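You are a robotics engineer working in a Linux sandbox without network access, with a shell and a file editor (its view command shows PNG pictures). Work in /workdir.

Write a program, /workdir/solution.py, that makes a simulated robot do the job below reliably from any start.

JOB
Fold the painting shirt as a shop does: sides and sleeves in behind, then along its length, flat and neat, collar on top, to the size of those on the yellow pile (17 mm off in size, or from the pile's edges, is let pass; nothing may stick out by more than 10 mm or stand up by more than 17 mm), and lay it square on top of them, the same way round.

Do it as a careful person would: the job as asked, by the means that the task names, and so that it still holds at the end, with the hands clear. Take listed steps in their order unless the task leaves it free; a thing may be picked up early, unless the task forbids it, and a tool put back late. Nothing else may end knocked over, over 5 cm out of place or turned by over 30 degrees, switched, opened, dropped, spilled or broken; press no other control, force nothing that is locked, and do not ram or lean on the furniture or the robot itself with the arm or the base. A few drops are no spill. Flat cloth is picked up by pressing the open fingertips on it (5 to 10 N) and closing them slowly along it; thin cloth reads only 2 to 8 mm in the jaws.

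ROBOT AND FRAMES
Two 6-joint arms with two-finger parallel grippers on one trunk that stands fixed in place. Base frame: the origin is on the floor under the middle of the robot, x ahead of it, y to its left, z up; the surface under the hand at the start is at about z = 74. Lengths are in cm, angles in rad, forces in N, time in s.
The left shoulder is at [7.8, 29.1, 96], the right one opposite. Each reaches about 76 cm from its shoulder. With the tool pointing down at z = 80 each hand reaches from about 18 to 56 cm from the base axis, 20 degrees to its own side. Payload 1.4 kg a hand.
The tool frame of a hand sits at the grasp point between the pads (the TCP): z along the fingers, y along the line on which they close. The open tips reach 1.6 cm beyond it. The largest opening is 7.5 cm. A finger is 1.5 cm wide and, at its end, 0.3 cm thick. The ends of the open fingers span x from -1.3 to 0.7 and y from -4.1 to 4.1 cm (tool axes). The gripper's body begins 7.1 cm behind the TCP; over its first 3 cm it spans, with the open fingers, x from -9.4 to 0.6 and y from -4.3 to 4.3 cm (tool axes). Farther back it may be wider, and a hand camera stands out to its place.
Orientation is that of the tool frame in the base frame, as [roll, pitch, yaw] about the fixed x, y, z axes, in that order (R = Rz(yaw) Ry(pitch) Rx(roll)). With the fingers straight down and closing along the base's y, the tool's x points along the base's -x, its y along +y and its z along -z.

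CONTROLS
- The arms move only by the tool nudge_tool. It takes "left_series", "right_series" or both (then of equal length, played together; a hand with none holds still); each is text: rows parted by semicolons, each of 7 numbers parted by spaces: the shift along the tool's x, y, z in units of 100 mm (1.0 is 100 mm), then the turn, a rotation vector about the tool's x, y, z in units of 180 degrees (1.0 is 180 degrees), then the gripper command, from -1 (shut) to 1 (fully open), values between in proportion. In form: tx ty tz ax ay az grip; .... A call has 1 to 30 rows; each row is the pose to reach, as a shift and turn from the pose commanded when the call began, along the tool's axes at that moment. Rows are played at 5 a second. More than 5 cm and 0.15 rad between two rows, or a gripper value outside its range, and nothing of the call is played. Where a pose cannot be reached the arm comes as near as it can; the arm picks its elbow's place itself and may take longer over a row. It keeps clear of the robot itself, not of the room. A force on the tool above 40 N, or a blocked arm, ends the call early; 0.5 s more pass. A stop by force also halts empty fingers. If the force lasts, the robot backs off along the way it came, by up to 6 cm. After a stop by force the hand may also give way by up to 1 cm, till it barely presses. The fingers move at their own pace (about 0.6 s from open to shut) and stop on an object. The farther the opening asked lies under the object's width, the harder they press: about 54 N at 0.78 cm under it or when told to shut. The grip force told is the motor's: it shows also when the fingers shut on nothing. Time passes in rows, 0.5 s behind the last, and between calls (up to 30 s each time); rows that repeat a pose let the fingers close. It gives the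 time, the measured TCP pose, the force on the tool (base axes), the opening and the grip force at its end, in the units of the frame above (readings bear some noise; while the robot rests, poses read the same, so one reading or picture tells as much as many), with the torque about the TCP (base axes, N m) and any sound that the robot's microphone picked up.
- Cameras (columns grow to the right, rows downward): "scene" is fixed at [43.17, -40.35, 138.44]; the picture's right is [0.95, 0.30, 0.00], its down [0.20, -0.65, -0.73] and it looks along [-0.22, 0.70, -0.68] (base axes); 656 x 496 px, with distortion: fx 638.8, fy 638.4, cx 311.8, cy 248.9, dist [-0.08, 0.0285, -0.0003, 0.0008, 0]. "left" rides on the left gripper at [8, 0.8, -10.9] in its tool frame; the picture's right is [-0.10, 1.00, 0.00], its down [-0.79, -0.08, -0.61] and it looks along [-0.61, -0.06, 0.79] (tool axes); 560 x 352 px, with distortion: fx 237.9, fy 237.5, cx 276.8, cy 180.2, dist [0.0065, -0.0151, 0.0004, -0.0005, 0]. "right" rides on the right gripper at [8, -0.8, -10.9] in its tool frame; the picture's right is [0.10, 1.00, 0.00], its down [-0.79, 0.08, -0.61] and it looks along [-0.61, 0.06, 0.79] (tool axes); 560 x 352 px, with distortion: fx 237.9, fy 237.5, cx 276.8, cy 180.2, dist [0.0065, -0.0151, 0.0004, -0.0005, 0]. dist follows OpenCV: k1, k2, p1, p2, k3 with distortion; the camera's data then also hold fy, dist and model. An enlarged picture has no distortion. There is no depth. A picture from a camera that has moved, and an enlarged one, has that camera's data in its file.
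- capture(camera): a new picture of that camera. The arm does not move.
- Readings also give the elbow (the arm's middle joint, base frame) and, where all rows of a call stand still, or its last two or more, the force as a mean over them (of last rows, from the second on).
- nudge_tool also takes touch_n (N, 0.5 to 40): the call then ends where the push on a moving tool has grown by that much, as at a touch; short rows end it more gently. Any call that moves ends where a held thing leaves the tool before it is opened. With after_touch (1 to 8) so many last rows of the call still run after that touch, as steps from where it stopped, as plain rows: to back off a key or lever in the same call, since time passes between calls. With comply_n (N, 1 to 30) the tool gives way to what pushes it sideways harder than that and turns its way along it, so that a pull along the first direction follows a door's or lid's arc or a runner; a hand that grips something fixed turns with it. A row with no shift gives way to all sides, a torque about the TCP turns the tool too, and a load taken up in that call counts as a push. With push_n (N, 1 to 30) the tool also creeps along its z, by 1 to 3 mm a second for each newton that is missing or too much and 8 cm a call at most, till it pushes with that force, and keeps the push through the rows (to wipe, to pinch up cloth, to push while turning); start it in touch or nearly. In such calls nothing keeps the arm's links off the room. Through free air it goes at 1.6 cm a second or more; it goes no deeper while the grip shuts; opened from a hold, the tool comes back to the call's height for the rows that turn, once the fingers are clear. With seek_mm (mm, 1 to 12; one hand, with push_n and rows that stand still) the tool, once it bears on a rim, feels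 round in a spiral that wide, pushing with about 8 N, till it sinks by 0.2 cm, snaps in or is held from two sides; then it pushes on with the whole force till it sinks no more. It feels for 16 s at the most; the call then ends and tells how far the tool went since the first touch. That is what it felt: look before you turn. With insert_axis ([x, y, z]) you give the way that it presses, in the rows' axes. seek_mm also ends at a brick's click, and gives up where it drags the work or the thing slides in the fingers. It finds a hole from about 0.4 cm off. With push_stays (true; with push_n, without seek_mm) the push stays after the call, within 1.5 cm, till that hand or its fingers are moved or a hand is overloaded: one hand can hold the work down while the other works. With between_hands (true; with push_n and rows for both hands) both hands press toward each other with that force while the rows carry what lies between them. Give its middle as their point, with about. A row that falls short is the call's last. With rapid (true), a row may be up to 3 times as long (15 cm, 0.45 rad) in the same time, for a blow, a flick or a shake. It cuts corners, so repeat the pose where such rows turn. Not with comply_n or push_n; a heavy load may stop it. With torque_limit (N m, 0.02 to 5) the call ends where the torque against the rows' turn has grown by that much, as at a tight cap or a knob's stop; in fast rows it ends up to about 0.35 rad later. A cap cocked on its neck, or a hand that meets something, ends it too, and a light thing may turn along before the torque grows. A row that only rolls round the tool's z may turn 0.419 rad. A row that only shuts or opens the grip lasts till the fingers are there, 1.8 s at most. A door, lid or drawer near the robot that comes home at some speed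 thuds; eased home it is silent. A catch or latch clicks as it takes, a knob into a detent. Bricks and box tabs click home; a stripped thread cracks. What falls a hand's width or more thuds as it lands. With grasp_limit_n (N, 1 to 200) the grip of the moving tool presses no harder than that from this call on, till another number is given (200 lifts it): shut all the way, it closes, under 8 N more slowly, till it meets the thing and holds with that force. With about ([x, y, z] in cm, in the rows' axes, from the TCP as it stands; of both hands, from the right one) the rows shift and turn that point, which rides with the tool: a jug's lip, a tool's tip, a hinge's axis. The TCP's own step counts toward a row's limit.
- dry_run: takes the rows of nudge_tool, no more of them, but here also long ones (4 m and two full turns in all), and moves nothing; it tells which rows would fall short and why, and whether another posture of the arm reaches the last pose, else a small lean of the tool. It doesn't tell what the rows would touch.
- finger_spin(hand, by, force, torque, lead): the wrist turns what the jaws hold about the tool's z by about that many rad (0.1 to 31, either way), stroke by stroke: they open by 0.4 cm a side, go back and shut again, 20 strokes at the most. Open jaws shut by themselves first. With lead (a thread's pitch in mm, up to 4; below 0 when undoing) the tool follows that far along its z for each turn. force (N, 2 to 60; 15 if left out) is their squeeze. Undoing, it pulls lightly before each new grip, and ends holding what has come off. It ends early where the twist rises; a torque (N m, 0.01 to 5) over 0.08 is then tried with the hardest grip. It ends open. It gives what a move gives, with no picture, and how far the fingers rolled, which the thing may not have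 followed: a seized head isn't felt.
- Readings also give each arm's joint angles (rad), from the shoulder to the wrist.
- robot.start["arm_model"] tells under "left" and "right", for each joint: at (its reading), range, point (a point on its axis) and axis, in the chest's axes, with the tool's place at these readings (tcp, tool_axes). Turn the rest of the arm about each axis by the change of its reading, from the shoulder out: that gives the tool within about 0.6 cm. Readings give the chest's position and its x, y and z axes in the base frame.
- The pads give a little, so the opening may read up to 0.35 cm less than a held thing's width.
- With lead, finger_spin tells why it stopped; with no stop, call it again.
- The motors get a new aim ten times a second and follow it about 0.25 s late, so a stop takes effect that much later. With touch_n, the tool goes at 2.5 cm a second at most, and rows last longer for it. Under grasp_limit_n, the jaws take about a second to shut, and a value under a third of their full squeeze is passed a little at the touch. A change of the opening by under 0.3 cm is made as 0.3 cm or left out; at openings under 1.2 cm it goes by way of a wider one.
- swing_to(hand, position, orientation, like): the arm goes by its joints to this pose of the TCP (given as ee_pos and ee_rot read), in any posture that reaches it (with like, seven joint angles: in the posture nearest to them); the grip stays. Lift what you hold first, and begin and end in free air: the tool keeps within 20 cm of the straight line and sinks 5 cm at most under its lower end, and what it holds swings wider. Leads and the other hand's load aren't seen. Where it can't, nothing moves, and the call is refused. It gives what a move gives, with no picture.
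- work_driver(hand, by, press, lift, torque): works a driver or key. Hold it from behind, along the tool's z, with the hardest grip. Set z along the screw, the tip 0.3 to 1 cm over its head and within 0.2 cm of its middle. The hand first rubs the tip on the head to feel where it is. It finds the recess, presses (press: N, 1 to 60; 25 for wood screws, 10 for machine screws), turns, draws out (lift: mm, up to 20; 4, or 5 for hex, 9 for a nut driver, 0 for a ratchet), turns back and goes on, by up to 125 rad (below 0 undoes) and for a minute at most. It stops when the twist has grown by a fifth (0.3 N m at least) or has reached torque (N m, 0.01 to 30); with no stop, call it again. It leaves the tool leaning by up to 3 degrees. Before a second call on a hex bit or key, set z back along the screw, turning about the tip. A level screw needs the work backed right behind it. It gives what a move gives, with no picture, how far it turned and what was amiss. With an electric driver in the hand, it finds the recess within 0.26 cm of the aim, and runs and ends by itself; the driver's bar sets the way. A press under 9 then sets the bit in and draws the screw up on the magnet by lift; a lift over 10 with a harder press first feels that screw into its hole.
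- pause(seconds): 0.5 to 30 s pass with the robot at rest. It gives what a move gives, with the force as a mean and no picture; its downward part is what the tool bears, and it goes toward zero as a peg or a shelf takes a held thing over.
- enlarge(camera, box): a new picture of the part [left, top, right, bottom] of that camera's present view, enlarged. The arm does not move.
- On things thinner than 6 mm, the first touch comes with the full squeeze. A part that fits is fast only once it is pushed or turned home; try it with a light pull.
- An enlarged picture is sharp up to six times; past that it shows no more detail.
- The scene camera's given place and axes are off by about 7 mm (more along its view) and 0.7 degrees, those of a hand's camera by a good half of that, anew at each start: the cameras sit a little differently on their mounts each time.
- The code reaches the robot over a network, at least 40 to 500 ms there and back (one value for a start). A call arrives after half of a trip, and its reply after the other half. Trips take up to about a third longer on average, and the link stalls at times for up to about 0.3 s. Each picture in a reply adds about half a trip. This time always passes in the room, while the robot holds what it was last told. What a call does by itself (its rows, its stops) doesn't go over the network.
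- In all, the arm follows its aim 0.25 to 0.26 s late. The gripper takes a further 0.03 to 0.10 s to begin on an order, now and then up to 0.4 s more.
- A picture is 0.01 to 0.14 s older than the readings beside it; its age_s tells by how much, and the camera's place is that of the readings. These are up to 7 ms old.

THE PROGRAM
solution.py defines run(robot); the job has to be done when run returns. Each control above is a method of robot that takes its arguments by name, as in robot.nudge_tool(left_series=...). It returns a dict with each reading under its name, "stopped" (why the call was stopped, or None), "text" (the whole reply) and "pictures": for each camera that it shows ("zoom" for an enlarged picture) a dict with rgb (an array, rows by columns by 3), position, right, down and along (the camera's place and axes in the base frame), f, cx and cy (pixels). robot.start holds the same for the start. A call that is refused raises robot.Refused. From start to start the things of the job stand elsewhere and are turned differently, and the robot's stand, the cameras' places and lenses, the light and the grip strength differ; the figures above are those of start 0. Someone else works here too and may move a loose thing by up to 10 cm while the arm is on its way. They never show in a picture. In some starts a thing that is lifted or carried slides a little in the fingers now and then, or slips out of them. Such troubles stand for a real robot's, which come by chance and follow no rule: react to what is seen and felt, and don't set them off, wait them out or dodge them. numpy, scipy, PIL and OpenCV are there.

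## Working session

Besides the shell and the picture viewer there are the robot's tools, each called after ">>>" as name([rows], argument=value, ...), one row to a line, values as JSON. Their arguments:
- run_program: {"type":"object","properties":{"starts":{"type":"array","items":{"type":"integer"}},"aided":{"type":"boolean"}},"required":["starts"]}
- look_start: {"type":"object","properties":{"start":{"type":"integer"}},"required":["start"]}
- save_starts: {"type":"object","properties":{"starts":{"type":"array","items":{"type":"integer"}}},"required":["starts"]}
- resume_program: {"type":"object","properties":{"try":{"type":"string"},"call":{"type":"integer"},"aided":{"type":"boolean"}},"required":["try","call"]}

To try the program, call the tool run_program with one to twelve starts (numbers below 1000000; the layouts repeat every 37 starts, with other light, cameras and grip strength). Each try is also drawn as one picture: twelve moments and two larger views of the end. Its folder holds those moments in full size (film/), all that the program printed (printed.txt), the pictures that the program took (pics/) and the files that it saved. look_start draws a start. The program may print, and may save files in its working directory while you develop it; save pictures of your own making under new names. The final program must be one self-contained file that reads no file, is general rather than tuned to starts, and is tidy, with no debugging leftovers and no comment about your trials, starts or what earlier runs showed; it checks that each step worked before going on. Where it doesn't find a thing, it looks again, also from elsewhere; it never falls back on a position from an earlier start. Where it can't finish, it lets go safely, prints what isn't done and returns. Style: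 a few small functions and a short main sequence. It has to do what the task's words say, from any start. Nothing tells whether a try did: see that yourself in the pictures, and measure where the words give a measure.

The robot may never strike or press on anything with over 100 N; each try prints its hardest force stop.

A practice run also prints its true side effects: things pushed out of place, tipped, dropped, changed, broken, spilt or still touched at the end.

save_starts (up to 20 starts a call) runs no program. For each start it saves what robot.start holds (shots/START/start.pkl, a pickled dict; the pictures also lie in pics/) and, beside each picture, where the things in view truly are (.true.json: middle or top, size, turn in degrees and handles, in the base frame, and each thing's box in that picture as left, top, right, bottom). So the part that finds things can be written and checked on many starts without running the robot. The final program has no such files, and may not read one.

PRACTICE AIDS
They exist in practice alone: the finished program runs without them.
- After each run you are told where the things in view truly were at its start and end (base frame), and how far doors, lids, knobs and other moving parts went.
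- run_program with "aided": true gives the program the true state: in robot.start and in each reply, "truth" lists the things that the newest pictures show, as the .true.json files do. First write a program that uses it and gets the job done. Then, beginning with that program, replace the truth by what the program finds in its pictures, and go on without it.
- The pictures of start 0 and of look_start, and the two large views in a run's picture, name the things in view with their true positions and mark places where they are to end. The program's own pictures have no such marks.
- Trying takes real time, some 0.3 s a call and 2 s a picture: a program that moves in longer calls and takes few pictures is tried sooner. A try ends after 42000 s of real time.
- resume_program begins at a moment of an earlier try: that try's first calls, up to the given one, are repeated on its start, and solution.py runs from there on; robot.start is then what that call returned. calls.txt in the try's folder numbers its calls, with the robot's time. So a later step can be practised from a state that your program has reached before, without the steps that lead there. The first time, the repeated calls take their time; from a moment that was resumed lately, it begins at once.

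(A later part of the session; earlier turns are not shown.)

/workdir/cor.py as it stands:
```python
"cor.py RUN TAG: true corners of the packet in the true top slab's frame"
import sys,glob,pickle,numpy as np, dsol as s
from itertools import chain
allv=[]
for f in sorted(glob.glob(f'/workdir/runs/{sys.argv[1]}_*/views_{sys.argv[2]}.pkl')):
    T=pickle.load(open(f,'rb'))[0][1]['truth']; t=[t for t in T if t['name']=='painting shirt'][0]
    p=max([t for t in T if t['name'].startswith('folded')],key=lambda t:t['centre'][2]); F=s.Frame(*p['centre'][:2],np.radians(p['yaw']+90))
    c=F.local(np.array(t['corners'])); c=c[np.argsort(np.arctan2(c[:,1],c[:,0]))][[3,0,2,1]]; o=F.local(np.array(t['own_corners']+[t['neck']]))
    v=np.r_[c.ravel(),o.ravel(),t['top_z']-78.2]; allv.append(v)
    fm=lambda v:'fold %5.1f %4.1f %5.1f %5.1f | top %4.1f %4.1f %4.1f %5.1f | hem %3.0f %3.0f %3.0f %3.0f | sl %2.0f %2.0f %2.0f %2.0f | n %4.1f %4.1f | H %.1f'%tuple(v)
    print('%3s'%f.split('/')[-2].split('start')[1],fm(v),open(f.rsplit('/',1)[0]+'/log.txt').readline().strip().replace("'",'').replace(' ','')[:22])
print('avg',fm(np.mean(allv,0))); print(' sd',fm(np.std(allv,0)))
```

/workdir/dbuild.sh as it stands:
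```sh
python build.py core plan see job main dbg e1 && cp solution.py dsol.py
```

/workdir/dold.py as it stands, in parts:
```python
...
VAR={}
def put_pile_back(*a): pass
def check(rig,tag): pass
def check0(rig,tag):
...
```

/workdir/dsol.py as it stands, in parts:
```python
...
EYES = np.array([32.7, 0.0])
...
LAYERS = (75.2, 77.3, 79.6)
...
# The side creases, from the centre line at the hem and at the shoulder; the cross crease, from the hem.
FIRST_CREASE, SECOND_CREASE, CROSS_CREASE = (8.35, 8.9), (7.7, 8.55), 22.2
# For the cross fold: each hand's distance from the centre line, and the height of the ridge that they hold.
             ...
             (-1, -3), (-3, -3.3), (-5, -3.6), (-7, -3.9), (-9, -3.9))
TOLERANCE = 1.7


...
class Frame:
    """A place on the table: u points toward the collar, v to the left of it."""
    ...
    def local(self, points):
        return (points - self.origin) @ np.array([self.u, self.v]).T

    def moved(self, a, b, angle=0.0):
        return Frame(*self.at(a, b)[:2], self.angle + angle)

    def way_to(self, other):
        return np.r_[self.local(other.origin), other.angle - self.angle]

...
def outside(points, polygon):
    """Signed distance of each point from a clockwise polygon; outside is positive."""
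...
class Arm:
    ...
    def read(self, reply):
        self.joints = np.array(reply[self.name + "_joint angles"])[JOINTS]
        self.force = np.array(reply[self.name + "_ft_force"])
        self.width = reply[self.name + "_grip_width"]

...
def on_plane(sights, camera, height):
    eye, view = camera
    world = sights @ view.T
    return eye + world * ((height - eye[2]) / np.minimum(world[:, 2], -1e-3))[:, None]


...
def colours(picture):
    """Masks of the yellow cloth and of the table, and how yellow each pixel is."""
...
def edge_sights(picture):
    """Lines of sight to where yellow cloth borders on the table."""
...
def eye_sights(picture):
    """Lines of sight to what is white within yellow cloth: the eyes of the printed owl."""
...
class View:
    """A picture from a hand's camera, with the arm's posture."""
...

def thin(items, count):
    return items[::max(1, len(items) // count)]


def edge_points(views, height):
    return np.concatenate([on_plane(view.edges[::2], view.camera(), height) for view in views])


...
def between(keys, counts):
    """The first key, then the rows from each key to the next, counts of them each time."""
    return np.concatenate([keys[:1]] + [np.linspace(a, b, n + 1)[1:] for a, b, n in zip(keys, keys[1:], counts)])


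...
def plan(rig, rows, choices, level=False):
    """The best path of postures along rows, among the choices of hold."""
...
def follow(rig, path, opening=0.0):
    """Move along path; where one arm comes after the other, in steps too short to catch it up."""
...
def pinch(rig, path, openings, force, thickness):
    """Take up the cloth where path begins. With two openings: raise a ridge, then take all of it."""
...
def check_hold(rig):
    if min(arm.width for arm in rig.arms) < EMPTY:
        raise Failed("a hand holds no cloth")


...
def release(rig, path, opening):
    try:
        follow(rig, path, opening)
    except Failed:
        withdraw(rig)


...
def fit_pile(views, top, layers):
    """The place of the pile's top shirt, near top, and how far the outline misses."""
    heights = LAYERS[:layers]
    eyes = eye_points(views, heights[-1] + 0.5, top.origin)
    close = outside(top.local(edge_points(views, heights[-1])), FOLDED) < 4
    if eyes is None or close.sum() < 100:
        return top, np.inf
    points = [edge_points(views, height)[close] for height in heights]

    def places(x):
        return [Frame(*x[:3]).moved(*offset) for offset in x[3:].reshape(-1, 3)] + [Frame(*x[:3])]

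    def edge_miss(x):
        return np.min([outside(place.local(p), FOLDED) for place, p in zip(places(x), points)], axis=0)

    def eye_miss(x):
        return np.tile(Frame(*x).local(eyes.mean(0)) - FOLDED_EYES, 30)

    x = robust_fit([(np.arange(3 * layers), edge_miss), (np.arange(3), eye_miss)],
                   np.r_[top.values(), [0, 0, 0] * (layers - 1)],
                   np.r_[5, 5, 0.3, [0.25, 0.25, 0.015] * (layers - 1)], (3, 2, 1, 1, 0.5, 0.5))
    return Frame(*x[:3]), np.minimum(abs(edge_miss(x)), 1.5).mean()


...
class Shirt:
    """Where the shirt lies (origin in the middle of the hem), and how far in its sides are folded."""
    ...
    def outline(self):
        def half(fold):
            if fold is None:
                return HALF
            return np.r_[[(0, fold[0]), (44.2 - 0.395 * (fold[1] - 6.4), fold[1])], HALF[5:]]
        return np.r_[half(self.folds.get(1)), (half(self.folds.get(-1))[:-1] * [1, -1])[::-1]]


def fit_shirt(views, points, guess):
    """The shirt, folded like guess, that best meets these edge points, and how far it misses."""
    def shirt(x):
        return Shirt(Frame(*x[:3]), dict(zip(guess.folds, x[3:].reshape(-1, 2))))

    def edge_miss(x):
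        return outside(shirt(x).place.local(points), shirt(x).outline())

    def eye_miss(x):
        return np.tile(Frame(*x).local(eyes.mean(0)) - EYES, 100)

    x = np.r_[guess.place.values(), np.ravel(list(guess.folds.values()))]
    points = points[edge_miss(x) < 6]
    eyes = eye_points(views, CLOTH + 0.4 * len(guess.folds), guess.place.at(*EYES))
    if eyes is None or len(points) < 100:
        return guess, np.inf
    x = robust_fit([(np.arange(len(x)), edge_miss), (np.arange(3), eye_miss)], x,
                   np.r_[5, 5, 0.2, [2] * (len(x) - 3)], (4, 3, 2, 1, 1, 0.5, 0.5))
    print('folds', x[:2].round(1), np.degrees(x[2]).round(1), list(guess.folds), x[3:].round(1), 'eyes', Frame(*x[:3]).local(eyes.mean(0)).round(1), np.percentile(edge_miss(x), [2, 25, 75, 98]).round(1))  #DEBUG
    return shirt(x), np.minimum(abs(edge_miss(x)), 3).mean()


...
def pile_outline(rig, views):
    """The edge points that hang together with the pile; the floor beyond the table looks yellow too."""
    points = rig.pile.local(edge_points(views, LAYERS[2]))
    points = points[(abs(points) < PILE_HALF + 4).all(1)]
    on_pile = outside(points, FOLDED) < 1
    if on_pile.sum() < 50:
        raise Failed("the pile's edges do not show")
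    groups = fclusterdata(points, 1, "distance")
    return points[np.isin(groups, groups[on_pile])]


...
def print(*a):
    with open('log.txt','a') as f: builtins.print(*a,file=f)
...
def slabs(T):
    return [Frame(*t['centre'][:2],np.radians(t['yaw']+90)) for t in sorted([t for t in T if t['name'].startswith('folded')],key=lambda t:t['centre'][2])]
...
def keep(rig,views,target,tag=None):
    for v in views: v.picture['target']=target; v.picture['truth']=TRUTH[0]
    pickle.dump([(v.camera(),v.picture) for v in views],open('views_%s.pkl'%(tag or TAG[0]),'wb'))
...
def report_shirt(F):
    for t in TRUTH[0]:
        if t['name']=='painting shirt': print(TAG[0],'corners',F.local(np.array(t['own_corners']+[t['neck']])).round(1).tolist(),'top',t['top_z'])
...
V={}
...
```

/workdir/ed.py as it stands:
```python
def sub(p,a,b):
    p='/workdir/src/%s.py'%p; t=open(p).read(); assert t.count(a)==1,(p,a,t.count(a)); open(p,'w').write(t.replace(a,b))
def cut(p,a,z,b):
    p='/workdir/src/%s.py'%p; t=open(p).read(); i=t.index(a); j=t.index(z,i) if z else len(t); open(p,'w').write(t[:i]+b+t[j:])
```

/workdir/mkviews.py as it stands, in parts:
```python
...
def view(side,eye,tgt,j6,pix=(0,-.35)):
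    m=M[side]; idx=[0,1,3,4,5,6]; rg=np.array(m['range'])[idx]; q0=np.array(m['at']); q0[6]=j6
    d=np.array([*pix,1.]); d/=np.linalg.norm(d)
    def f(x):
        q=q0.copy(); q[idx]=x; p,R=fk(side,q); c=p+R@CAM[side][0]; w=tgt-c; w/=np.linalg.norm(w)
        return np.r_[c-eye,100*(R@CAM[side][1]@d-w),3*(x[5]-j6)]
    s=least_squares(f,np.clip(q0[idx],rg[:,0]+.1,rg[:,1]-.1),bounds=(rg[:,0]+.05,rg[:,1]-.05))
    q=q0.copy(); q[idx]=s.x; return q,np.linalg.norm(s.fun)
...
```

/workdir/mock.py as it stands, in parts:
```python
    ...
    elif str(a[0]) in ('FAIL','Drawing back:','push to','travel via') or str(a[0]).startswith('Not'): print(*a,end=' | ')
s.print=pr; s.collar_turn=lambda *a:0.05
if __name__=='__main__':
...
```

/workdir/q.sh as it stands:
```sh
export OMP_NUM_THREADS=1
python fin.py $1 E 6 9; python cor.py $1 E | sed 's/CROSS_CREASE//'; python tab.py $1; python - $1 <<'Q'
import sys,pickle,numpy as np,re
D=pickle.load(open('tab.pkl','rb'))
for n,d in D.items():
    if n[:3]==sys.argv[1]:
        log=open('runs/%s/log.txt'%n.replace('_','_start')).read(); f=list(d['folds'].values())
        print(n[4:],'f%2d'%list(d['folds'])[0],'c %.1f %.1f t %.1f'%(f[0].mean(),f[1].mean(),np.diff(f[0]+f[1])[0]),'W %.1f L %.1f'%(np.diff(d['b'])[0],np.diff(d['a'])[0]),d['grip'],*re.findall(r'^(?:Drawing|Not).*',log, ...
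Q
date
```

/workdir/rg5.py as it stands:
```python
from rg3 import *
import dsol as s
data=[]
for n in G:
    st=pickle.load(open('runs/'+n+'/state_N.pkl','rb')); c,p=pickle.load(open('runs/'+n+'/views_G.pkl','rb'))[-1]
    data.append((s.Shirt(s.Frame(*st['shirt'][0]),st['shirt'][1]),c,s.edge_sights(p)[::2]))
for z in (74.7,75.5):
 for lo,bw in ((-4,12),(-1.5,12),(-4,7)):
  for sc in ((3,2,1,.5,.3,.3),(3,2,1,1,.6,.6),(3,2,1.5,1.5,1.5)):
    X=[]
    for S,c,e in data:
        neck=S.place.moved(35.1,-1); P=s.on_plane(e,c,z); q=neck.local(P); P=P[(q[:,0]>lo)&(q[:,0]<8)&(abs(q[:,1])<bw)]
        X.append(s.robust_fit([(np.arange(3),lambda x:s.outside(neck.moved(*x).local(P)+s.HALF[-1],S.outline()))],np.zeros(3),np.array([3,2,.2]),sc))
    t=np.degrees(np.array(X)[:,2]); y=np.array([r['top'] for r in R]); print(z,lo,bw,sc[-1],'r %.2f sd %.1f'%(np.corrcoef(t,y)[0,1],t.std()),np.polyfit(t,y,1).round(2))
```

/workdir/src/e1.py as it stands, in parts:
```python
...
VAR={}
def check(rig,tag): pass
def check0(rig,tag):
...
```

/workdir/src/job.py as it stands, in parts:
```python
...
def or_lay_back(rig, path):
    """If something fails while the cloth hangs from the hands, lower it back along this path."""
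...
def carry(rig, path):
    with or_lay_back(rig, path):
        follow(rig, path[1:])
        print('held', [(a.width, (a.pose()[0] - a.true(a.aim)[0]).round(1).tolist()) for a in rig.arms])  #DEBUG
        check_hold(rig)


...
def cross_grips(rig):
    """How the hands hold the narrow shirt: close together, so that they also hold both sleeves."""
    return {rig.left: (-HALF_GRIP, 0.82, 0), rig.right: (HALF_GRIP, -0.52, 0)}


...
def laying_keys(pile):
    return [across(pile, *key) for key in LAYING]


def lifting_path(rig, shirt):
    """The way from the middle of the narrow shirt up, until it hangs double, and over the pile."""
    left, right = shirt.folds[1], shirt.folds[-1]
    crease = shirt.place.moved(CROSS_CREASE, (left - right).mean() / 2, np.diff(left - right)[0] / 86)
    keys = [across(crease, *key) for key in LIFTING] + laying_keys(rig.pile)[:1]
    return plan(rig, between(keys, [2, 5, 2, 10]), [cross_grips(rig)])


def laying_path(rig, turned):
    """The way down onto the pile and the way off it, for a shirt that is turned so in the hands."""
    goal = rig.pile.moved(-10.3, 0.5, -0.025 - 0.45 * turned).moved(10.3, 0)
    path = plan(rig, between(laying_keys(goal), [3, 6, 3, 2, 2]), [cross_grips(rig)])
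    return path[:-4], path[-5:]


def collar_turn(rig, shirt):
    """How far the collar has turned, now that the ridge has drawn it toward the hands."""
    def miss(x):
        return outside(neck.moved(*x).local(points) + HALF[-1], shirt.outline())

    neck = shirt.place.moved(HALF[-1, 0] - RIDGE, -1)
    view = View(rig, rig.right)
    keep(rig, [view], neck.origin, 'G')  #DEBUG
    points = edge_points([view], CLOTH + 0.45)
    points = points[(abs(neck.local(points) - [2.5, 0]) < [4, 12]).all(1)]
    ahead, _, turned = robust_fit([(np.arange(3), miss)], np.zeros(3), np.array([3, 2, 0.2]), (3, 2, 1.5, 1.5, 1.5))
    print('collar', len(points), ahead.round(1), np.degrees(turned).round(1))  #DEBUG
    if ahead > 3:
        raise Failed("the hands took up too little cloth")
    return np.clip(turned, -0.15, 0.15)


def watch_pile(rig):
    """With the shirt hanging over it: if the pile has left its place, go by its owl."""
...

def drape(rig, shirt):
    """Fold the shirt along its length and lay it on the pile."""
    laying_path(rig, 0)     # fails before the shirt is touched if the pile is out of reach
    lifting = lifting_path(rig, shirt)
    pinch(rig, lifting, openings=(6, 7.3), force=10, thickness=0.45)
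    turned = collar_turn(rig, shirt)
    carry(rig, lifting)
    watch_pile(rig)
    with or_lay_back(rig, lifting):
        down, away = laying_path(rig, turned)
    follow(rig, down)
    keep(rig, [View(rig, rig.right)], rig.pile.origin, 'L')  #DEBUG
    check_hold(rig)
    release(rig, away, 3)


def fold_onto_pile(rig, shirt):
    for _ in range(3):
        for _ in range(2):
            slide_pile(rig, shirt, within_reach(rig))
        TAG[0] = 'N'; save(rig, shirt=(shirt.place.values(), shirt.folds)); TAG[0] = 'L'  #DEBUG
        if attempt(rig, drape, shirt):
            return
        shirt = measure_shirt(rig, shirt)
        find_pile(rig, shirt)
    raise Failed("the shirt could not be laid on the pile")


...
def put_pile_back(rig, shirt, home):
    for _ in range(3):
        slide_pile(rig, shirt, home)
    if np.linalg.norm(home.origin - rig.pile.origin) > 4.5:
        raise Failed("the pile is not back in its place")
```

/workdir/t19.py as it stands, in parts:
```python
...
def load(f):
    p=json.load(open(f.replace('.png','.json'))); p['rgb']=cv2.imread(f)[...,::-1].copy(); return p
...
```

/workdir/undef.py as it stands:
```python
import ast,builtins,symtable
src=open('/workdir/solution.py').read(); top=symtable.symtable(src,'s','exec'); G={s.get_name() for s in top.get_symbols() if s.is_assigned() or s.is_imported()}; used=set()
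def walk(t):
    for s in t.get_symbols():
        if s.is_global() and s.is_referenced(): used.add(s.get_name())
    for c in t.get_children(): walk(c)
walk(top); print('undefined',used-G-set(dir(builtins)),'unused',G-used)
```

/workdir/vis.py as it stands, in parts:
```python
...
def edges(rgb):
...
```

```bash
cd /workdir && export OMP_NUM_THREADS=1; python - <<'E'
from ed import *
sub('core','(8.35, 8.9), (7.7, 8.55), 22.2','(8.55, 9.2), (7.9, 8.85), 22.2')
cut('job','def laying_path','def collar_turn','''def laying_path(rig, turned=0.0, aside=0.0):
    """The way down onto the pile and off it, for a shirt that is so turned in the hands and lands so far aside."""
    goal = rig.pile.moved(-10.3, 0.65 - 0.25 * aside, -0.022 - 0.45 * turned - 0.025 * aside).moved(10.3, 0)
    path = plan(rig, between(laying_keys(goal), [3, 6, 3, 2, 2]), [cross_grips(rig)])
    return path[:-4], path[-5:]


''')
cut('job','def drape','def fold_onto_pile','''def collar_aside(rig):
    """Before the hands let go: how far to the left the collar lies, judged by the pile's bare right corner."""
    views = [View(rig, rig.right)]
    keep(rig, views, rig.pile.origin, 'L')  #DEBUG
    collar, corner = (rig.pile.local(edge_points(views, height)) for height in (LAYERS[2] + 0.4, LAYERS[1]))
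    collar = collar[(abs(collar - [10, 0]) < [6, 14]).all(1), 1]
    corner = corner[(abs(corner - [-9.5, -8.5]) < 2.5).all(1), 1]
    if min(len(collar), len(corner)) < 15:
        return 0.0
    return np.clip((collar.min() + collar.max()) / 2 - corner.min() - 8.5, -2.5, 2.5)


def drape(rig, shirt):
    """Fold the shirt along its length and lay it on the pile; if it lands askew, lift and lay it again."""
    laying_path(rig)     # fails before the shirt is touched if the pile is out of reach
    lifting = lifting_path(rig, shirt)
    pinch(rig, lifting, openings=(6, 7.3), force=10, thickness=0.45)
    turned = collar_turn(rig, shirt)
    carry(rig, lifting)
    watch_pile(rig)
    with or_lay_back(rig, lifting):
        down, away = laying_path(rig, turned)
    follow(rig, down)
    aside = collar_aside(rig)
    print('aside %.1f' % aside); report_shirt(slabs(TRUTH[0])[-1])  #DEBUG
    if abs(aside) > ASKEW:
        again, away = laying_path(rig, turned, aside)
        follow(rig, down[::-1])
        keep(rig, [View(rig, rig.right)], rig.pile.origin, 'H2')  #DEBUG
        follow(rig, again)
        print('aside %.1f' % collar_aside(rig)); report_shirt(slabs(TRUTH[0])[-1])  #DEBUG
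    check_hold(rig)
    release(rig, away, 3)


''')
sub('core','TOLERANCE = 1.7\n','# A shirt that lands farther aside than ASKEW is laid again; TOLERANCE is let pass at the end.\nASKEW, TOLERANCE = 0.9, 1.7\n')
sub('e1','BASE={}','BASE={"ASKEW":-1}')
sub('e1','def check(rig,tag): pass','def put_pile_back(*a): pass\ndef check(rig,tag): pass')
E
sed -i 's/s.collar_turn=lambda \*a:0.05/s.collar_turn=lambda *a:0.05; s.collar_aside=lambda *a:-1.5/' mock.py; bash dbuild.sh; python undef.py; python mock.py 24 14
```

```text
undefined {'STATE'} unused {'check0', 'sides', 'true_frame', 'resume_rig', 'snap'}

 24 0.8/1.1@9 g4 | 0.9/1.4@9 g5 | push to (31.0 -29.4 -8) | 0.0/0.0@0 | push to (31.8 -22.4 -5) | 0.0/0.0@0 | 0.0/0.7@13 g8 | 0.6/0.6@0 g5 | 0.0/0.8@13 g8 | 0.0/0.7@14 g8 | 0.0/0.1@6 | 
 14 1.1/1.3@22 g3 | 1.1/1.5@9 g4 | push to (49.0 -20.4 14) | 0.0/0.2@30 | 0.0/0.1@12 g8 | 1.0/1.0@0 g3 | 0.0/0.1@12 g8 | 0.0/0.1@12 g8 | 0.1/0.2@14 | 
```

>>> run_program(starts=[5143,5144,5145,5146,5147,5148,5149,5150,5151,5152,5153,5110], aided=true)

```text
start 5143: the program ran to its end; ended at 278 s after 161 calls; force stops 0; side effects: sh pile was pushed out of place; picture: runs/065_start5143/film.png
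truly, at the start (base frame, cm): painting shirt middle [44.9, 9.9, 74.2], its own corners (two of the hem, then the upper outer ends) [[18.2, 20.0, 74.2], [26.8, -12.2, 74.2], [62.5, -11.6, 74.3], [49.5, 37.2, 74.3]], the middle of its top edge [64.5, 15.1, 74.2], 100% lying open; folded painting shirt middle [33.4, -36.1, 77.1], turned -114.0 degrees; folded painting shirt middle [34.3, -35.6, 75.0], turned -116.0 degrees
truly, at the end (base frame, cm): painting shirt middle [34.1, -29.8, 79.3], its own corners (two of the hem, then the upper outer ends) [[44.9, -28.8, 78.5], [42.4, -33.0, 78.8], [38.0, -25.4, 79.6], [37.0, -36.5, 79.1]], the middle of its top edge [45.0, -32.5, 78.3], 27% lying open; folded painting shirt middle [35.6, -30.1, 77.1], turned -96.0 degrees; folded painting shirt middle [36.5, -30.7, 75.0], turned -97.0 degrees

start 5144: the program ran to its end; ended at 291 s after 160 calls; force stops 0; side effects: sh pile was pushed out of place; picture: runs/065_start5144/film.png
truly, at the start (base frame, cm): painting shirt middle [42.0, -0.6, 74.2], its own corners (two of the hem, then the upper outer ends) [[19.7, 17.1, 74.2], [18.1, -16.1, 74.2], [52.2, -26.4, 74.3], [54.7, 24.0, 74.3]], the middle of its top edge [62.3, -1.6, 74.2], 100% lying open; folded painting shirt middle [41.2, -46.1, 77.1], turned -103.0 degrees; folded painting shirt middle [42.2, -46.2, 75.0], turned -105.0 degrees
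truly, at the end (base frame, cm): painting shirt middle [40.0, -29.5, 79.2], its own corners (two of the hem, then the upper outer ends) [[48.6, -23.3, 78.8], [51.5, -29.2, 78.6], [40.5, -23.7, 79.4], [45.7, -33.3, 79.1]], the middle of its top edge [50.4, -26.9, 78.7], 26% lying open; folded painting shirt middle [41.7, -30.8, 77.1], turned -76.0 degrees; folded painting shirt middle [42.6, -29.8, 75.0], turned -76.0 degrees

start 5145: the program ran to its end; ended at 351 s after 177 calls; force stops 0; side effects: sh pile was pushed out of place; picture: runs/065_start5145/film.png
truly, at the start (base frame, cm): painting shirt middle [46.4, -3.0, 74.2], its own corners (two of the hem, then the upper outer ends) [[21.4, 10.7, 74.2], [25.5, -22.4, 74.2], [60.9, -26.7, 74.3], [54.7, 23.4, 74.3]], the middle of its top edge [66.5, -0.6, 74.2], 100% lying open; folded painting shirt middle [32.7, -49.2, 77.1], turned -85.0 degrees; folded painting shirt middle [33.9, -48.5, 75.0], turned -87.0 degrees
truly, at the end (base frame, cm): painting shirt middle [30.1, -21.5, 79.3], its own corners (two of the hem, then the upper outer ends) [[40.4, -19.6, 78.8], [39.9, -23.7, 78.6], [34.4, -16.3, 79.5], [34.1, -27.0, 79.1]], the middle of its top edge [40.1, -21.3, 79.2], 25% lying open; folded painting shirt middle [31.1, -22.0, 77.1], turned -95.0 degrees; folded painting shirt middle [31.9, -22.0, 75.0], turned -95.0 degrees

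start 5146: the program ran to its end; ended at 288 s after 160 calls; force stops 0; side effects: sh pile was pushed out of place; picture: runs/065_start5146/film.png
truly, at the start (base frame, cm): painting shirt middle [43.5, -10.2, 74.2], its own corners (two of the hem, then the upper outer ends) [[19.5, 5.2, 74.2], [21.3, -28.1, 74.2], [56.4, -34.7, 74.3], [53.6, 15.7, 74.3]], the middle of its top edge [63.8, -9.0, 74.2], 100% lying open; folded painting shirt middle [36.2, -46.3, 77.1], turned -106.0 degrees; folded painting shirt middle [37.2, -46.2, 75.0], turned -108.0 degrees
truly, at the end (base frame, cm): painting shirt middle [36.5, -33.8, 79.2], its own corners (two of the hem, then the upper outer ends) [[45.4, -30.1, 78.9], [46.8, -34.8, 78.7], [38.2, -28.2, 79.5], [42.0, -37.9, 79.1]], the middle of its top edge [47.1, -31.0, 78.3], 27% lying open; folded painting shirt middle [37.4, -33.6, 77.1], turned -76.0 degrees; folded painting shirt middle [38.4, -32.7, 75.0], turned -76.0 degrees

start 5147: the program ran to its end; ended at 251 s after 137 calls; force stops 0; side effects: none; picture: runs/065_start5147/film.png
truly, at the start (base frame, cm): painting shirt middle [51.6, 15.1, 74.2], its own corners (two of the hem, then the upper outer ends) [[28.1, 31.3, 74.2], [28.8, -2.0, 74.2], [63.6, -9.9, 74.3], [62.6, 40.6, 74.3]], the middle of its top edge [71.9, 15.5, 74.2], 100% lying open; folded painting shirt middle [38.6, -28.6, 77.1], turned -60.0 degrees; folded painting shirt middle [39.2, -28.1, 75.0], turned -62.0 degrees
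truly, at the end (base frame, cm): painting shirt middle [38.1, -29.0, 79.2], its own corners (two of the hem, then the upper outer ends) [[46.6, -21.2, 78.6], [49.0, -28.7, 78.6], [43.3, -33.9, 79.0], [43.9, -30.4, 80.2]], the middle of its top edge [47.4, -23.3, 78.6], 27% lying open; folded painting shirt middle [38.6, -28.6, 77.1], turned -60.0 degrees; folded painting shirt middle [39.2, -28.1, 75.0], turned -62.0 degrees

start 5148: the program ran to its end; ended at 311 s after 161 calls; force stops 0; side effects: sh pile was pushed out of place; picture: runs/065_start5148/film.png
truly, at the start (base frame, cm): painting shirt middle [52.3, -6.6, 74.2], its own corners (two of the hem, then the upper outer ends) [[27.1, 6.8, 74.2], [31.6, -26.2, 74.2], [67.1, -30.1, 74.3], [60.3, 19.9, 74.3]], the middle of its top edge [72.4, -3.9, 74.2], 100% lying open; folded painting shirt middle [40.0, -48.8, 77.1], turned -114.0 degrees; folded painting shirt middle [40.9, -48.4, 75.0], turned -117.0 degrees
truly, at the end (base frame, cm): painting shirt middle [41.7, -34.0, 79.3], its own corners (two of the hem, then the upper outer ends) [[50.5, -32.3, 78.9], [52.1, -34.3, 78.8], [43.5, -30.6, 79.5], [45.0, -40.0, 79.0]], the middle of its top edge [52.1, -32.6, 78.9], 25% lying open; folded painting shirt middle [42.8, -33.5, 77.1], turned -79.0 degrees; folded painting shirt middle [43.8, -32.5, 75.0], turned -79.0 degrees

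start 5149: the program ran to its end; ended at 313 s after 159 calls; force stops 0; side effects: sh pile was pushed out of place; picture: runs/065_start5149/film.png
truly, at the start (base frame, cm): painting shirt middle [46.9, 5.5, 74.2], its own corners (two of the hem, then the upper outer ends) [[24.2, 22.7, 74.2], [23.3, -10.5, 74.2], [57.7, -20.0, 74.3], [59.0, 30.4, 74.3]], the middle of its top edge [67.2, 5.0, 74.2], 100% lying open; folded painting shirt middle [44.1, -38.4, 77.1], turned -95.0 degrees; folded painting shirt middle [45.1, -38.5, 75.0], turned -97.0 degrees
truly, at the end (base frame, cm): painting shirt middle [43.0, -30.5, 79.1], its own corners (two of the hem, then the upper outer ends) [[50.0, -22.1, 78.7], [52.1, -28.7, 78.9], [45.1, -25.0, 79.5], [49.7, -32.6, 79.2]], the middle of its top edge [54.3, -28.5, 78.5], 29% lying open; folded painting shirt middle [44.5, -31.9, 77.1], turned -78.0 degrees; folded painting shirt middle [45.5, -31.1, 75.0], turned -78.0 degrees

start 5150: the program ran to its end; ended at 237 s after 142 calls; force stops 0; side effects: none; picture: runs/065_start5150/film.png
truly, at the start (base frame, cm): painting shirt middle [44.4, 13.0, 74.2], its own corners (two of the hem, then the upper outer ends) [[22.4, 31.1, 74.2], [20.2, -2.1, 74.2], [54.2, -13.0, 74.3], [57.5, 37.4, 74.3]], the middle of its top edge [64.6, 11.6, 74.2], 100% lying open; folded painting shirt middle [32.8, -21.8, 77.1], turned -91.0 degrees; folded painting shirt middle [33.8, -21.6, 75.0], turned -94.0 degrees
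truly, at the end (base frame, cm): painting shirt middle [31.8, -21.5, 79.2], its own corners (two of the hem, then the upper outer ends) [[42.5, -18.6, 78.7], [41.7, -24.7, 78.8], [35.5, -18.4, 79.1], [34.7, -27.0, 79.5]], the middle of its top edge [42.4, -21.6, 78.5], 27% lying open; folded painting shirt middle [32.8, -21.8, 77.1], turned -91.0 degrees; folded painting shirt middle [33.8, -21.6, 75.0], turned -94.0 degrees

start 5151: the program ran to its end; ended at 265 s after 162 calls; force stops 0; side effects: sh pile was pushed out of place; picture: runs/065_start5151/film.png
truly, at the start (base frame, cm): painting shirt middle [47.2, 1.3, 74.2], its own corners (two of the hem, then the upper outer ends) [[19.1, 6.1, 74.2], [33.6, -23.8, 74.2], [68.5, -16.4, 74.3], [46.5, 29.0, 74.3]], the middle of its top edge [65.4, 10.1, 74.2], 100% lying open; folded painting shirt middle [34.0, -45.3, 77.1], turned -120.0 degrees; folded painting shirt middle [34.8, -45.0, 75.0], turned -123.0 degrees
truly, at the end (base frame, cm): painting shirt middle [37.9, -30.8, 79.3], its own corners (two of the hem, then the upper outer ends) [[47.9, -30.4, 78.6], [47.4, -32.0, 79.2], [41.5, -25.9, 79.7], [40.6, -37.3, 79.1]], the middle of its top edge [49.0, -31.4, 78.3], 25% lying open; folded painting shirt middle [39.1, -30.8, 77.1], turned -92.0 degrees; folded painting shirt middle [40.1, -30.8, 75.0], turned -92.0 degrees

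start 5152: the program ran to its end; ended at 277 s after 158 calls; force stops 0; side effects: sh pile was pushed out of place; picture: runs/065_start5152/film.png
truly, at the start (base frame, cm): painting shirt middle [44.8, 6.5, 74.2], its own corners (two of the hem, then the upper outer ends) [[23.1, 25.0, 74.2], [20.4, -8.2, 74.2], [54.2, -19.5, 74.3], [58.3, 30.8, 74.3]], the middle of its top edge [65.0, 4.9, 74.2], 100% lying open; folded painting shirt middle [33.3, -33.7, 77.1], turned -81.0 degrees; folded painting shirt middle [34.4, -32.6, 75.0], turned -84.0 degrees
truly, at the end (base frame, cm): painting shirt middle [32.1, -27.7, 79.4], its own corners (two of the hem, then the upper outer ends) [[41.9, -28.2, 78.5], [41.0, -29.5, 79.0], [34.7, -24.1, 79.6], [35.0, -34.6, 79.6]], the middle of its top edge [42.9, -28.4, 78.4], 25% lying open; folded painting shirt middle [32.9, -27.7, 77.1], turned -94.0 degrees; folded painting shirt middle [33.9, -27.8, 75.0], turned -94.0 degrees

start 5153: the program ran to its end; ended at 264 s after 153 calls; force stops 0; side effects: none; picture: runs/065_start5153/film.png
truly, at the start (base frame, cm): painting shirt middle [43.8, 2.5, 74.2], its own corners (two of the hem, then the upper outer ends) [[22.2, 21.2, 74.2], [19.3, -12.0, 74.2], [53.0, -23.6, 74.3], [57.4, 26.7, 74.3]], the middle of its top edge [64.0, 0.8, 74.2], 100% lying open; folded painting shirt middle [37.6, -37.9, 77.1], turned -73.0 degrees; folded painting shirt middle [38.6, -36.8, 75.0], turned -76.0 degrees
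truly, at the end (base frame, cm): painting shirt middle [35.4, -35.2, 79.2], its own corners (two of the hem, then the upper outer ends) [[44.8, -29.8, 78.7], [45.0, -34.2, 78.6], [37.1, -29.7, 79.8], [40.9, -39.1, 79.1]], the middle of its top edge [46.1, -32.9, 78.3], 27% lying open; folded painting shirt middle [36.8, -34.8, 77.1], turned -75.0 degrees; folded painting shirt middle [37.8, -34.0, 75.0], turned -75.0 degrees

start 5110: the program ran to its end; ended at 290 s after 140 calls; force stops 0; side effects: none; picture: runs/065_start5110/film.png
truly, at the start (base frame, cm): painting shirt middle [51.6, 15.1, 74.2], its own corners (two of the hem, then the upper outer ends) [[28.1, 31.3, 74.2], [28.8, -2.0, 74.2], [63.6, -9.9, 74.3], [62.6, 40.6, 74.3]], the middle of its top edge [71.9, 15.5, 74.2], 100% lying open; folded painting shirt middle [38.6, -28.6, 77.1], turned -60.0 degrees; folded painting shirt middle [39.2, -28.1, 75.0], turned -62.0 degrees
truly, at the end (base frame, cm): painting shirt middle [38.0, -28.3, 79.3], its own corners (two of the hem, then the upper outer ends) [[45.6, -21.1, 78.7], [48.5, -26.1, 78.3], [37.6, -21.8, 79.3], [42.7, -29.8, 79.4]], the middle of its top edge [47.2, -23.1, 78.9], 25% lying open; folded painting shirt middle [38.6, -28.6, 77.1], turned -60.0 degrees; folded painting shirt middle [39.2, -28.1, 75.0], turned -62.0 degrees
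```

```bash
cd /workdir && export OMP_NUM_THREADS=1; bash q.sh 065; python - <<'E'
import glob,re,numpy as np
for d in sorted(glob.glob('runs/065_*')):
    log=open(d+'/log.txt').read(); o=d[-4:]+' '+re.findall(r'^collar.*',log,re.M)[-1]
    for a,c in re.findall(r'^aside (\S+)\nL corners (.*) top',log,re.M):
        c=np.array(eval(c)); o+=' | as %4s neck %4.1f %4.1f hem %4.1f %4.1f gap %.1f sl %s'%(a,*c[4],*c[:2].mean(0),c[0,1]-c[1,1],c[2:4,1])
    print(o)
E
```

```text
5110 fold  -9.8  8.7  -8.6  -8.2 | top  9.4  9.1  9.8  -7.0 | hem  10   3  10  -3 | sl  3  6  3 -3 | n 10.2  0.5 | H 3.0 None
5143 fold -10.2  9.3 -11.9  -7.7 | top 10.0  7.6  9.3  -9.1 | hem   9   2   7  -2 | sl  2  5  2 -6 | n  9.6 -1.4 | H 2.8 None
5144 fold -11.4  9.2  -9.8  -8.0 | top  8.0 11.4 10.1  -5.2 | hem   9   6  10  -1 | sl  1  7  3 -3 | n  9.4  1.7 | H 3.0 None
5145 fold -11.4  7.5 -10.0  -8.7 | top  8.5  9.6  9.3  -8.4 | hem   9   3   9  -1 | sl  3  6  3 -5 | n  8.9  1.5 | H 2.8 None
5146 fold -10.0  8.5 -11.0  -8.1 | top  9.5  9.1  9.9  -8.9 | hem   9   1   9  -3 | sl  2  5  3 -5 | n 10.0  0.2 | H 2.7 None
5147 fold  -9.1  9.2 -10.6  -7.8 | top  9.8  9.1  8.8  -9.5 | hem  11   2   9  -5 | sl  1 -7  4 -4 | n 10.3  0.2 | H 2.8 None
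5148 fold -10.3  8.4 -11.4  -7.5 | top  9.9  7.0  8.3  -9.7 | hem   8  -0   9  -3 | sl  1  3  1 -7 | n  9.3 -0.9 | H 2.9 None
5149 fold -11.6  8.8 -10.3  -8.0 | top  7.9 12.0 10.6  -6.8 | hem   7   8   8   2 | sl  2  7  5 -2 | n 10.3  1.3 | H 2.7 None
5150 fold -10.2  9.2 -10.1  -8.7 | top  9.0 10.4  7.5 -10.3 | hem  10   3   9  -3 | sl  3  3  2 -5 | n  9.6  0.4 | H 3.1 None
5151 fold -10.4  8.5 -11.3  -7.4 | top  9.8  7.6  8.9  -9.2 | hem   9   1   8  -1 | sl  2  5  2 -6 | n  9.9 -0.3 | H 2.9 None
5152 fold  -9.9  8.2 -10.6  -7.9 | top  9.3  8.5 10.5  -7.9 | hem   9   0   8  -1 | sl  2  4  3 -7 | n 10.0 -0.0 | H 3.2 None
5153 fold -10.8  8.4 -11.4  -8.8 | top  8.3  9.2  9.6  -8.6 | hem   9   3   8  -2 | sl  2  5  3 -5 | n  9.5 -0.6 | H 2.7 None
avg fold -10.4  8.7 -10.6  -8.1 | top  9.1  9.2  9.4  -8.4 | hem   9   3   9  -2 | sl  2  4  3 -5 | n  9.8  0.2 | H 2.9
 sd fold   0.7  0.5   0.9   0.4 | top  0.7  1.4  0.9   1.4 | hem   1   2   1   2 | sl  1  4  1  2 | n  0.4  0.9 | H 0.2
260
5110 f-1 c 8.0 7.8 t -2.6 W 18.5 L 22.5 (0.75, 0.73)
5143 f 1 c 8.8 8.4 t -1.0 W 19.3 L 23.1 (0.7, 0.7)
5144 f 1 c 8.5 8.7 t -1.6 W 19.9 L 22.5 (0.78, 0.7) Not done: folding the shirt onto the pile; the shirt reaches too far over the pile's edges.
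5145 f 1 c 8.7 8.3 t 1.9 W 18.8 L 22.1 (0.73, 0.67)
5146 f 1 c 9.2 8.2 t 0.5 W 19.2 L 22.1 (0.68, 0.86)
5147 f-1 c 9.5 7.9 t -0.3 W 19.2 L 22.3 (0.68, 0.84)
5148 f 1 c 7.9 8.6 t -0.5 W 18.9 L 22.1 (0.72, 0.82)
5149 f 1 c 8.9 8.4 t -0.8 W 20.7 L 23.0 (0.7, 0.72) Not done: folding the shirt onto the pile; the shirt reaches too far over the pile's edges.
5150 f-1 c 9.5 7.9 t 0.3 W 20.0 L 21.8 (0.66, 0.9)
5151 f 1 c 7.8 8.7 t -0.3 W 18.0 L 22.3 (0.82, 0.72)
5152 f 1 c 8.0 8.0 t 0.3 W 17.6 L 22.5 (0.71, 0.68)
5153 f 1 c 8.7 8.6 t -0.2 W 18.7 L 22.3 (0.7, 0.7)
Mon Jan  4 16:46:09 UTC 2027
5110 collar 120 -1.1 -7.3 | as  1.0 neck  9.0  0.9 hem  8.8  0.6 gap 6.3 sl [ 6.6 -2.1] | as  1.0 neck  9.6  0.7 hem  9.4  0.2 gap 5.9 sl [ 6.3 -3. ]
5143 collar 151 -0.0 -0.8 | as -0.9 neck  8.8 -2.1 hem  7.9 -0.2 gap 5.0 sl [ 3.9 -6.4] | as -0.2 neck  8.6 -1.5 hem  7.8  0.1 gap 4.5 sl [ 4.9 -6.1]
5144 collar 38 -0.7 0.6 | as -2.5 neck  8.6 -0.5 hem  8.2  0.2 gap 7.0 sl [ 5.2 -5.1] | as  2.0 neck  8.9  1.6 hem  8.7  2.1 gap 6.3 sl [ 7.3 -3.3]
5145 collar 39 -1.0 2.1 | as  0.7 neck  8.3  0.9 hem  8.1  1.3 gap 5.0 sl [ 5.6 -4.4] | as -0.3 neck  8.1  1.5 hem  8.5  1.0 gap 4.3 sl [ 5.5 -4.7]
5146 collar 45 0.6 0.9 | as  0.8 neck  8.7  1.1 hem  7.5 -0.2 gap 6.0 sl [ 5.2 -4.7] | as -0.3 neck  9.0  0.1 hem  8.1 -0.9 gap 5.0 sl [ 5.1 -5.2]
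5147 collar 222 -0.5 3.7 | as  0.5 neck  9.5  1.0 hem  8.7 -1.0 gap 6.5 sl [-6.4 -4. ] | as  0.0 neck  9.6  0.2 hem  9.2 -1.2 gap 7.1 sl [-6.9 -3.8]
5148 collar 187 -1.2 1.6 | as  0.0 neck  7.7 -0.3 hem  7.8 -1.4 gap 3.1 sl [ 2.6 -6.2] | as -0.5 neck  8.3 -0.5 hem  8.0 -1.1 gap 2.7 sl [ 2.8 -6.9]
5149 collar 176 -0.4 -1.6 | as -2.5 neck  9.6 -0.9 hem  7.2  1.8 gap 6.9 sl [ 4.7 -4. ] | as  1.7 neck  9.5  1.3 hem  7.5  5.0 gap 6.9 sl [ 6.7 -1.8]
5150 collar 29 -0.5 -0.1 | as  0.4 neck  8.4  1.2 hem  8.0 -0.2 gap 6.0 sl [ 3.7 -4.9] | as  0.0 neck  8.6  0.4 hem  8.4  0.2 gap 5.7 sl [ 3.4 -5.1]
5151 collar 42 -0.5 -1.9 | as  0.0 neck  8.0  0.1 hem  5.8 -0.2 gap 2.4 sl [ 4.5 -6.5] | as -0.0 neck  8.8 -0.1 hem  7.7 -0.1 gap 2.0 sl [ 5.  -6.4]
5152 collar 188 0.2 5.6 | as -0.1 neck  8.4 -0.2 hem  7.8 -1.2 gap 2.0 sl [ 2.3 -7.1] | as  0.0 neck  8.6 -0.3 hem  7.8 -0.9 gap 1.5 sl [ 3.3 -6.8]
5153 collar 38 0.2 -2.8 | as  0.0 neck  7.9 -0.7 hem  7.4  0.0 gap 5.8 sl [ 4.  -5.4] | as -0.3 neck  8.1 -0.5 hem  7.6  0.3 gap 4.4 sl [ 4.7 -5.1]
```

View /workdir/pics/C.png

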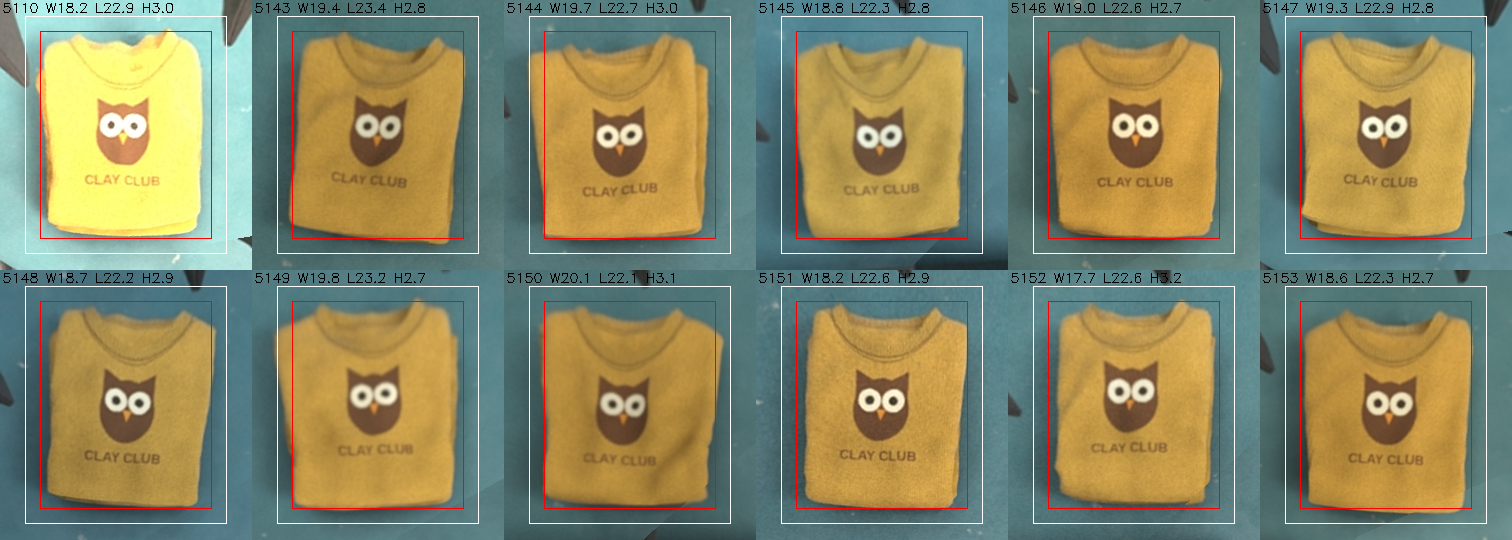

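```bash
cd /workdir && export OMP_NUM_THREADS=1; cat > t21.py <<'E'
import sys,json,glob,cv2,numpy as np
import dsol as S
rows=[]
for n in sys.argv[1:]:
    F=sorted(glob.glob('runs/065_start%s/pics/*_right.png'%n)); row=[]
    for f in (F[-7],F[-5]):
        p=json.load(open(f.replace('.png','.json'))); p['rgb']=cv2.imread(f)[...,::-1].copy(); c,t,_=S.colours(p)
        m=np.zeros_like(p['rgb']); m[c]=(255,255,0); m[t]=(0,160,160); row+=[p['rgb'],m]
    rows.append(np.hstack(row))
cv2.imwrite('pics/T.png',cv2.resize(np.vstack(rows)[...,::-1],None,fx=.7,fy=.7,interpolation=cv2.INTER_AREA))
E
python t21.py 5144 5149 5150
```

```text
(no output)
```

View /workdir/pics/T.png

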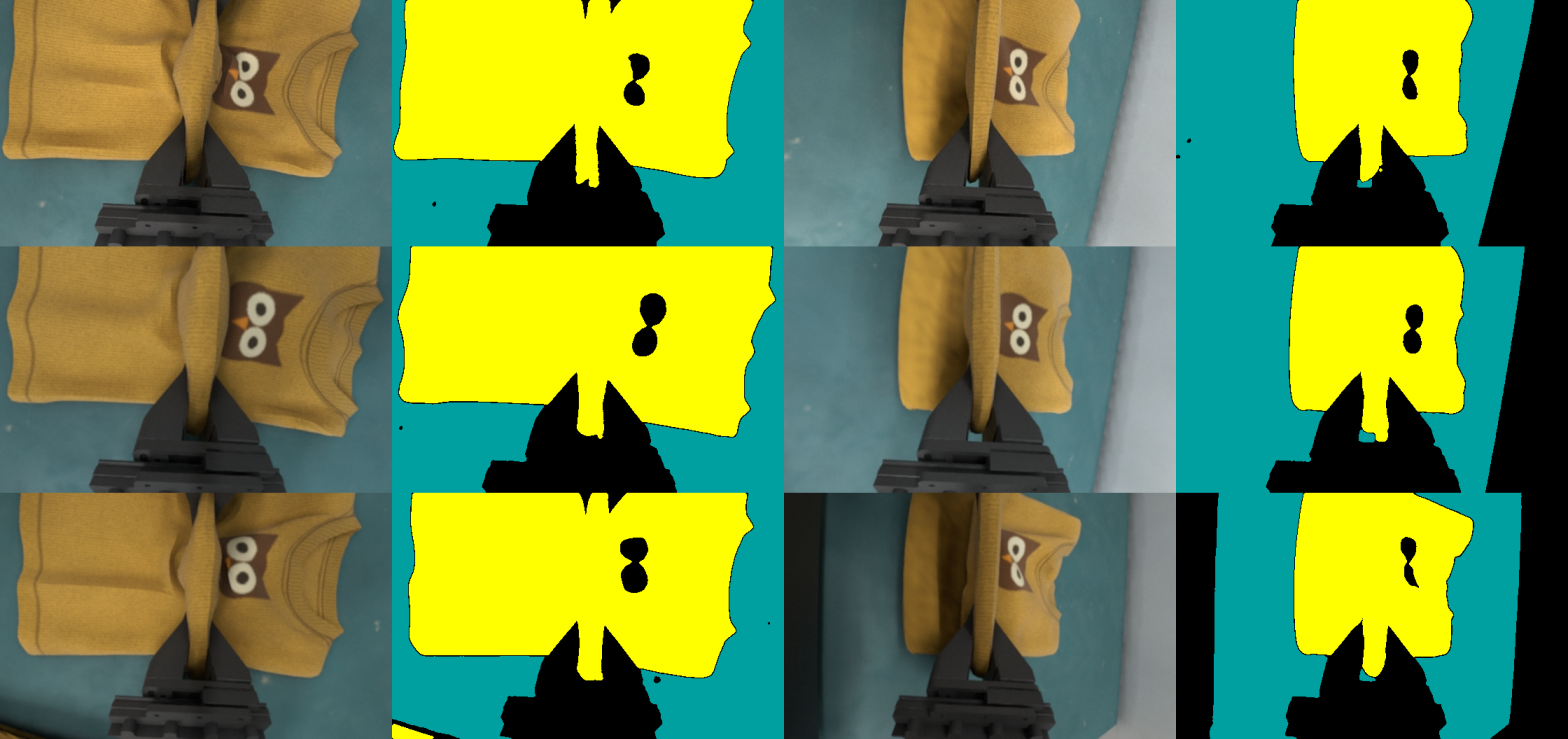

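```bash
cd /workdir && export OMP_NUM_THREADS=1; cp dsol.py dold.py; python - <<'E'
from ed import *
sub('core','on_plane(view.edges[::2], view.camera(), height)','on_plane(view.edges, view.camera(), height)')
sub('core','''def thin(items, count):
    return items[::max(1, len(items) // count)]''','''def thin(items, count):
    """About so many of the items; the step is odd, since a picture's row mostly holds two edges."""
    return items[::len(items) // count | 1]''')
sub('see','close.sum() < 100','close.sum() < 200')
sub('see','FOLDED_EYES, 30)','FOLDED_EYES, 60)')
sub('see','- EYES, 100)','- EYES, 200)')
sub('see','len(points) < 100','len(points) < 200')
sub('job','on_pile.sum() < 50','on_pile.sum() < 100')
sub('job','len(corner)) < 15','len(corner)) < 30')
E
bash dbuild.sh; sed -i 's/s.edge_sights(p)\[::2\]/s.edge_sights(p)/' rg5.py; python rg5.py; cat > t22.py <<'E'
import sys,glob,pickle,numpy as np,dsol as s,dold as o,time
class W:
    def __init__(v,c,p): v.c=c; v.edges=s.edge_sights(p); v.eyes=s.eye_sights(p)
    def camera(v): return v.c
R=[];Q=[]
for d in sorted(glob.glob('runs/06[1235]_*')):
    try: V=pickle.load(open(d+'/views_B.pkl','rb')); st=pickle.load(open(d+'/state_N.pkl','rb')); N=pickle.load(open(d+'/views_N.pkl','rb'))
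    except Exception: continue
    VV=[W(*x) for x in V]; t=[t for t in V[0][1]['truth'] if t['name']=='painting shirt'][0]; r=[];q=[]; NN=[W(*x) for x in N]
    for m in (o,s):
        S=m.Shirt(m.Frame(*st['shirt'][0]),st['shirt'][1]); t0=time.time()
        pts=m.edge_points(VV,74.65); pts=pts[m.outside(S.place.local(pts),S.outline())<3]
        sh,miss=m.fit_shirt(VV,pts,S); r.append([*sh.place.local(np.array(t['neck'])),sh.place.local(np.array(t['own_corners'][:2]))[:,0].mean(),miss,time.time()-t0])
        p,miss=m.fit_pile(NN,m.Frame(*st['pile']),2); q.append([*s.slabs(N[0][1]['truth'])[-1].way_to(p),miss])
    R.append(r);Q.append(q)
np.set_printoptions(precision=3,suppress=True)
for X in (R,Q): X=np.array(X); print(X.mean(0),X.std(0),(X[:,0]-X[:,1]).std(0),X.max(0),sep='\n')
E
python t22.py | grep -v folds; rm -f log.txt
```

```text
74.7 -4 12 0.3 r 0.64 sd 3.3 [0.17 0.07]
74.7 -4 12 0.6 r 0.64 sd 3.3 [0.17 0.03]
74.7 -4 12 1.5 r 0.64 sd 3.2 [ 0.17 -0.01]
74.7 -1.5 12 0.3 r 0.63 sd 3.4 [0.16 0.01]
74.7 -1.5 12 0.6 r 0.64 sd 3.4 [ 0.17 -0.01]
74.7 -1.5 12 1.5 r 0.64 sd 3.4 [ 0.17 -0.03]
74.7 -4 7 0.3 r 0.64 sd 3.6 [ 0.16 -0.05]
74.7 -4 7 0.6 r 0.65 sd 3.5 [ 0.16 -0.07]
74.7 -4 7 1.5 r 0.65 sd 3.3 [ 0.17 -0.07]
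75.5 -4 12 0.3 r 0.63 sd 3.1 [0.18 0.13]
75.5 -4 12 0.6 r 0.64 sd 3.2 [0.17 0.07]
75.5 -4 12 1.5 r 0.64 sd 3.3 [0.17 0.02]
75.5 -1.5 12 0.3 r 0.60 sd 3.1 [0.17 0.09]
75.5 -1.5 12 0.6 r 0.59 sd 3.1 [0.17 0.05]
75.5 -1.5 12 1.5 r 0.59 sd 3.1 [0.17 0.02]
75.5 -4 7 0.3 r 0.63 sd 3.6 [0.16 0.01]
75.5 -4 7 0.6 r 0.63 sd 3.4 [ 0.16 -0.03]
75.5 -4 7 1.5 r 0.63 sd 3.2 [ 0.17 -0.05]
[[42.619 -0.356  0.88   0.313  0.025]
 [42.618 -0.235  0.863  0.36   0.043]]
[[0.644 0.609 0.702 0.092 0.001]
 [0.602 0.57  0.635 0.067 0.002]]
[0.224 0.271 0.255 0.074 0.001]
[[44.218  1.247  2.759  0.545  0.027]
 [43.688  1.382  2.249  0.521  0.049]]
[[-0.466 -0.022  0.016  0.128]
 [-0.47  -0.025  0.017  0.132]]
[[0.521 0.276 0.01  0.038]
 [0.516 0.272 0.01  0.039]]
[0.021 0.019 0.003 0.012]
[[0.763 0.622 0.033 0.24 ]
 [0.75  0.622 0.035 0.227]]
```

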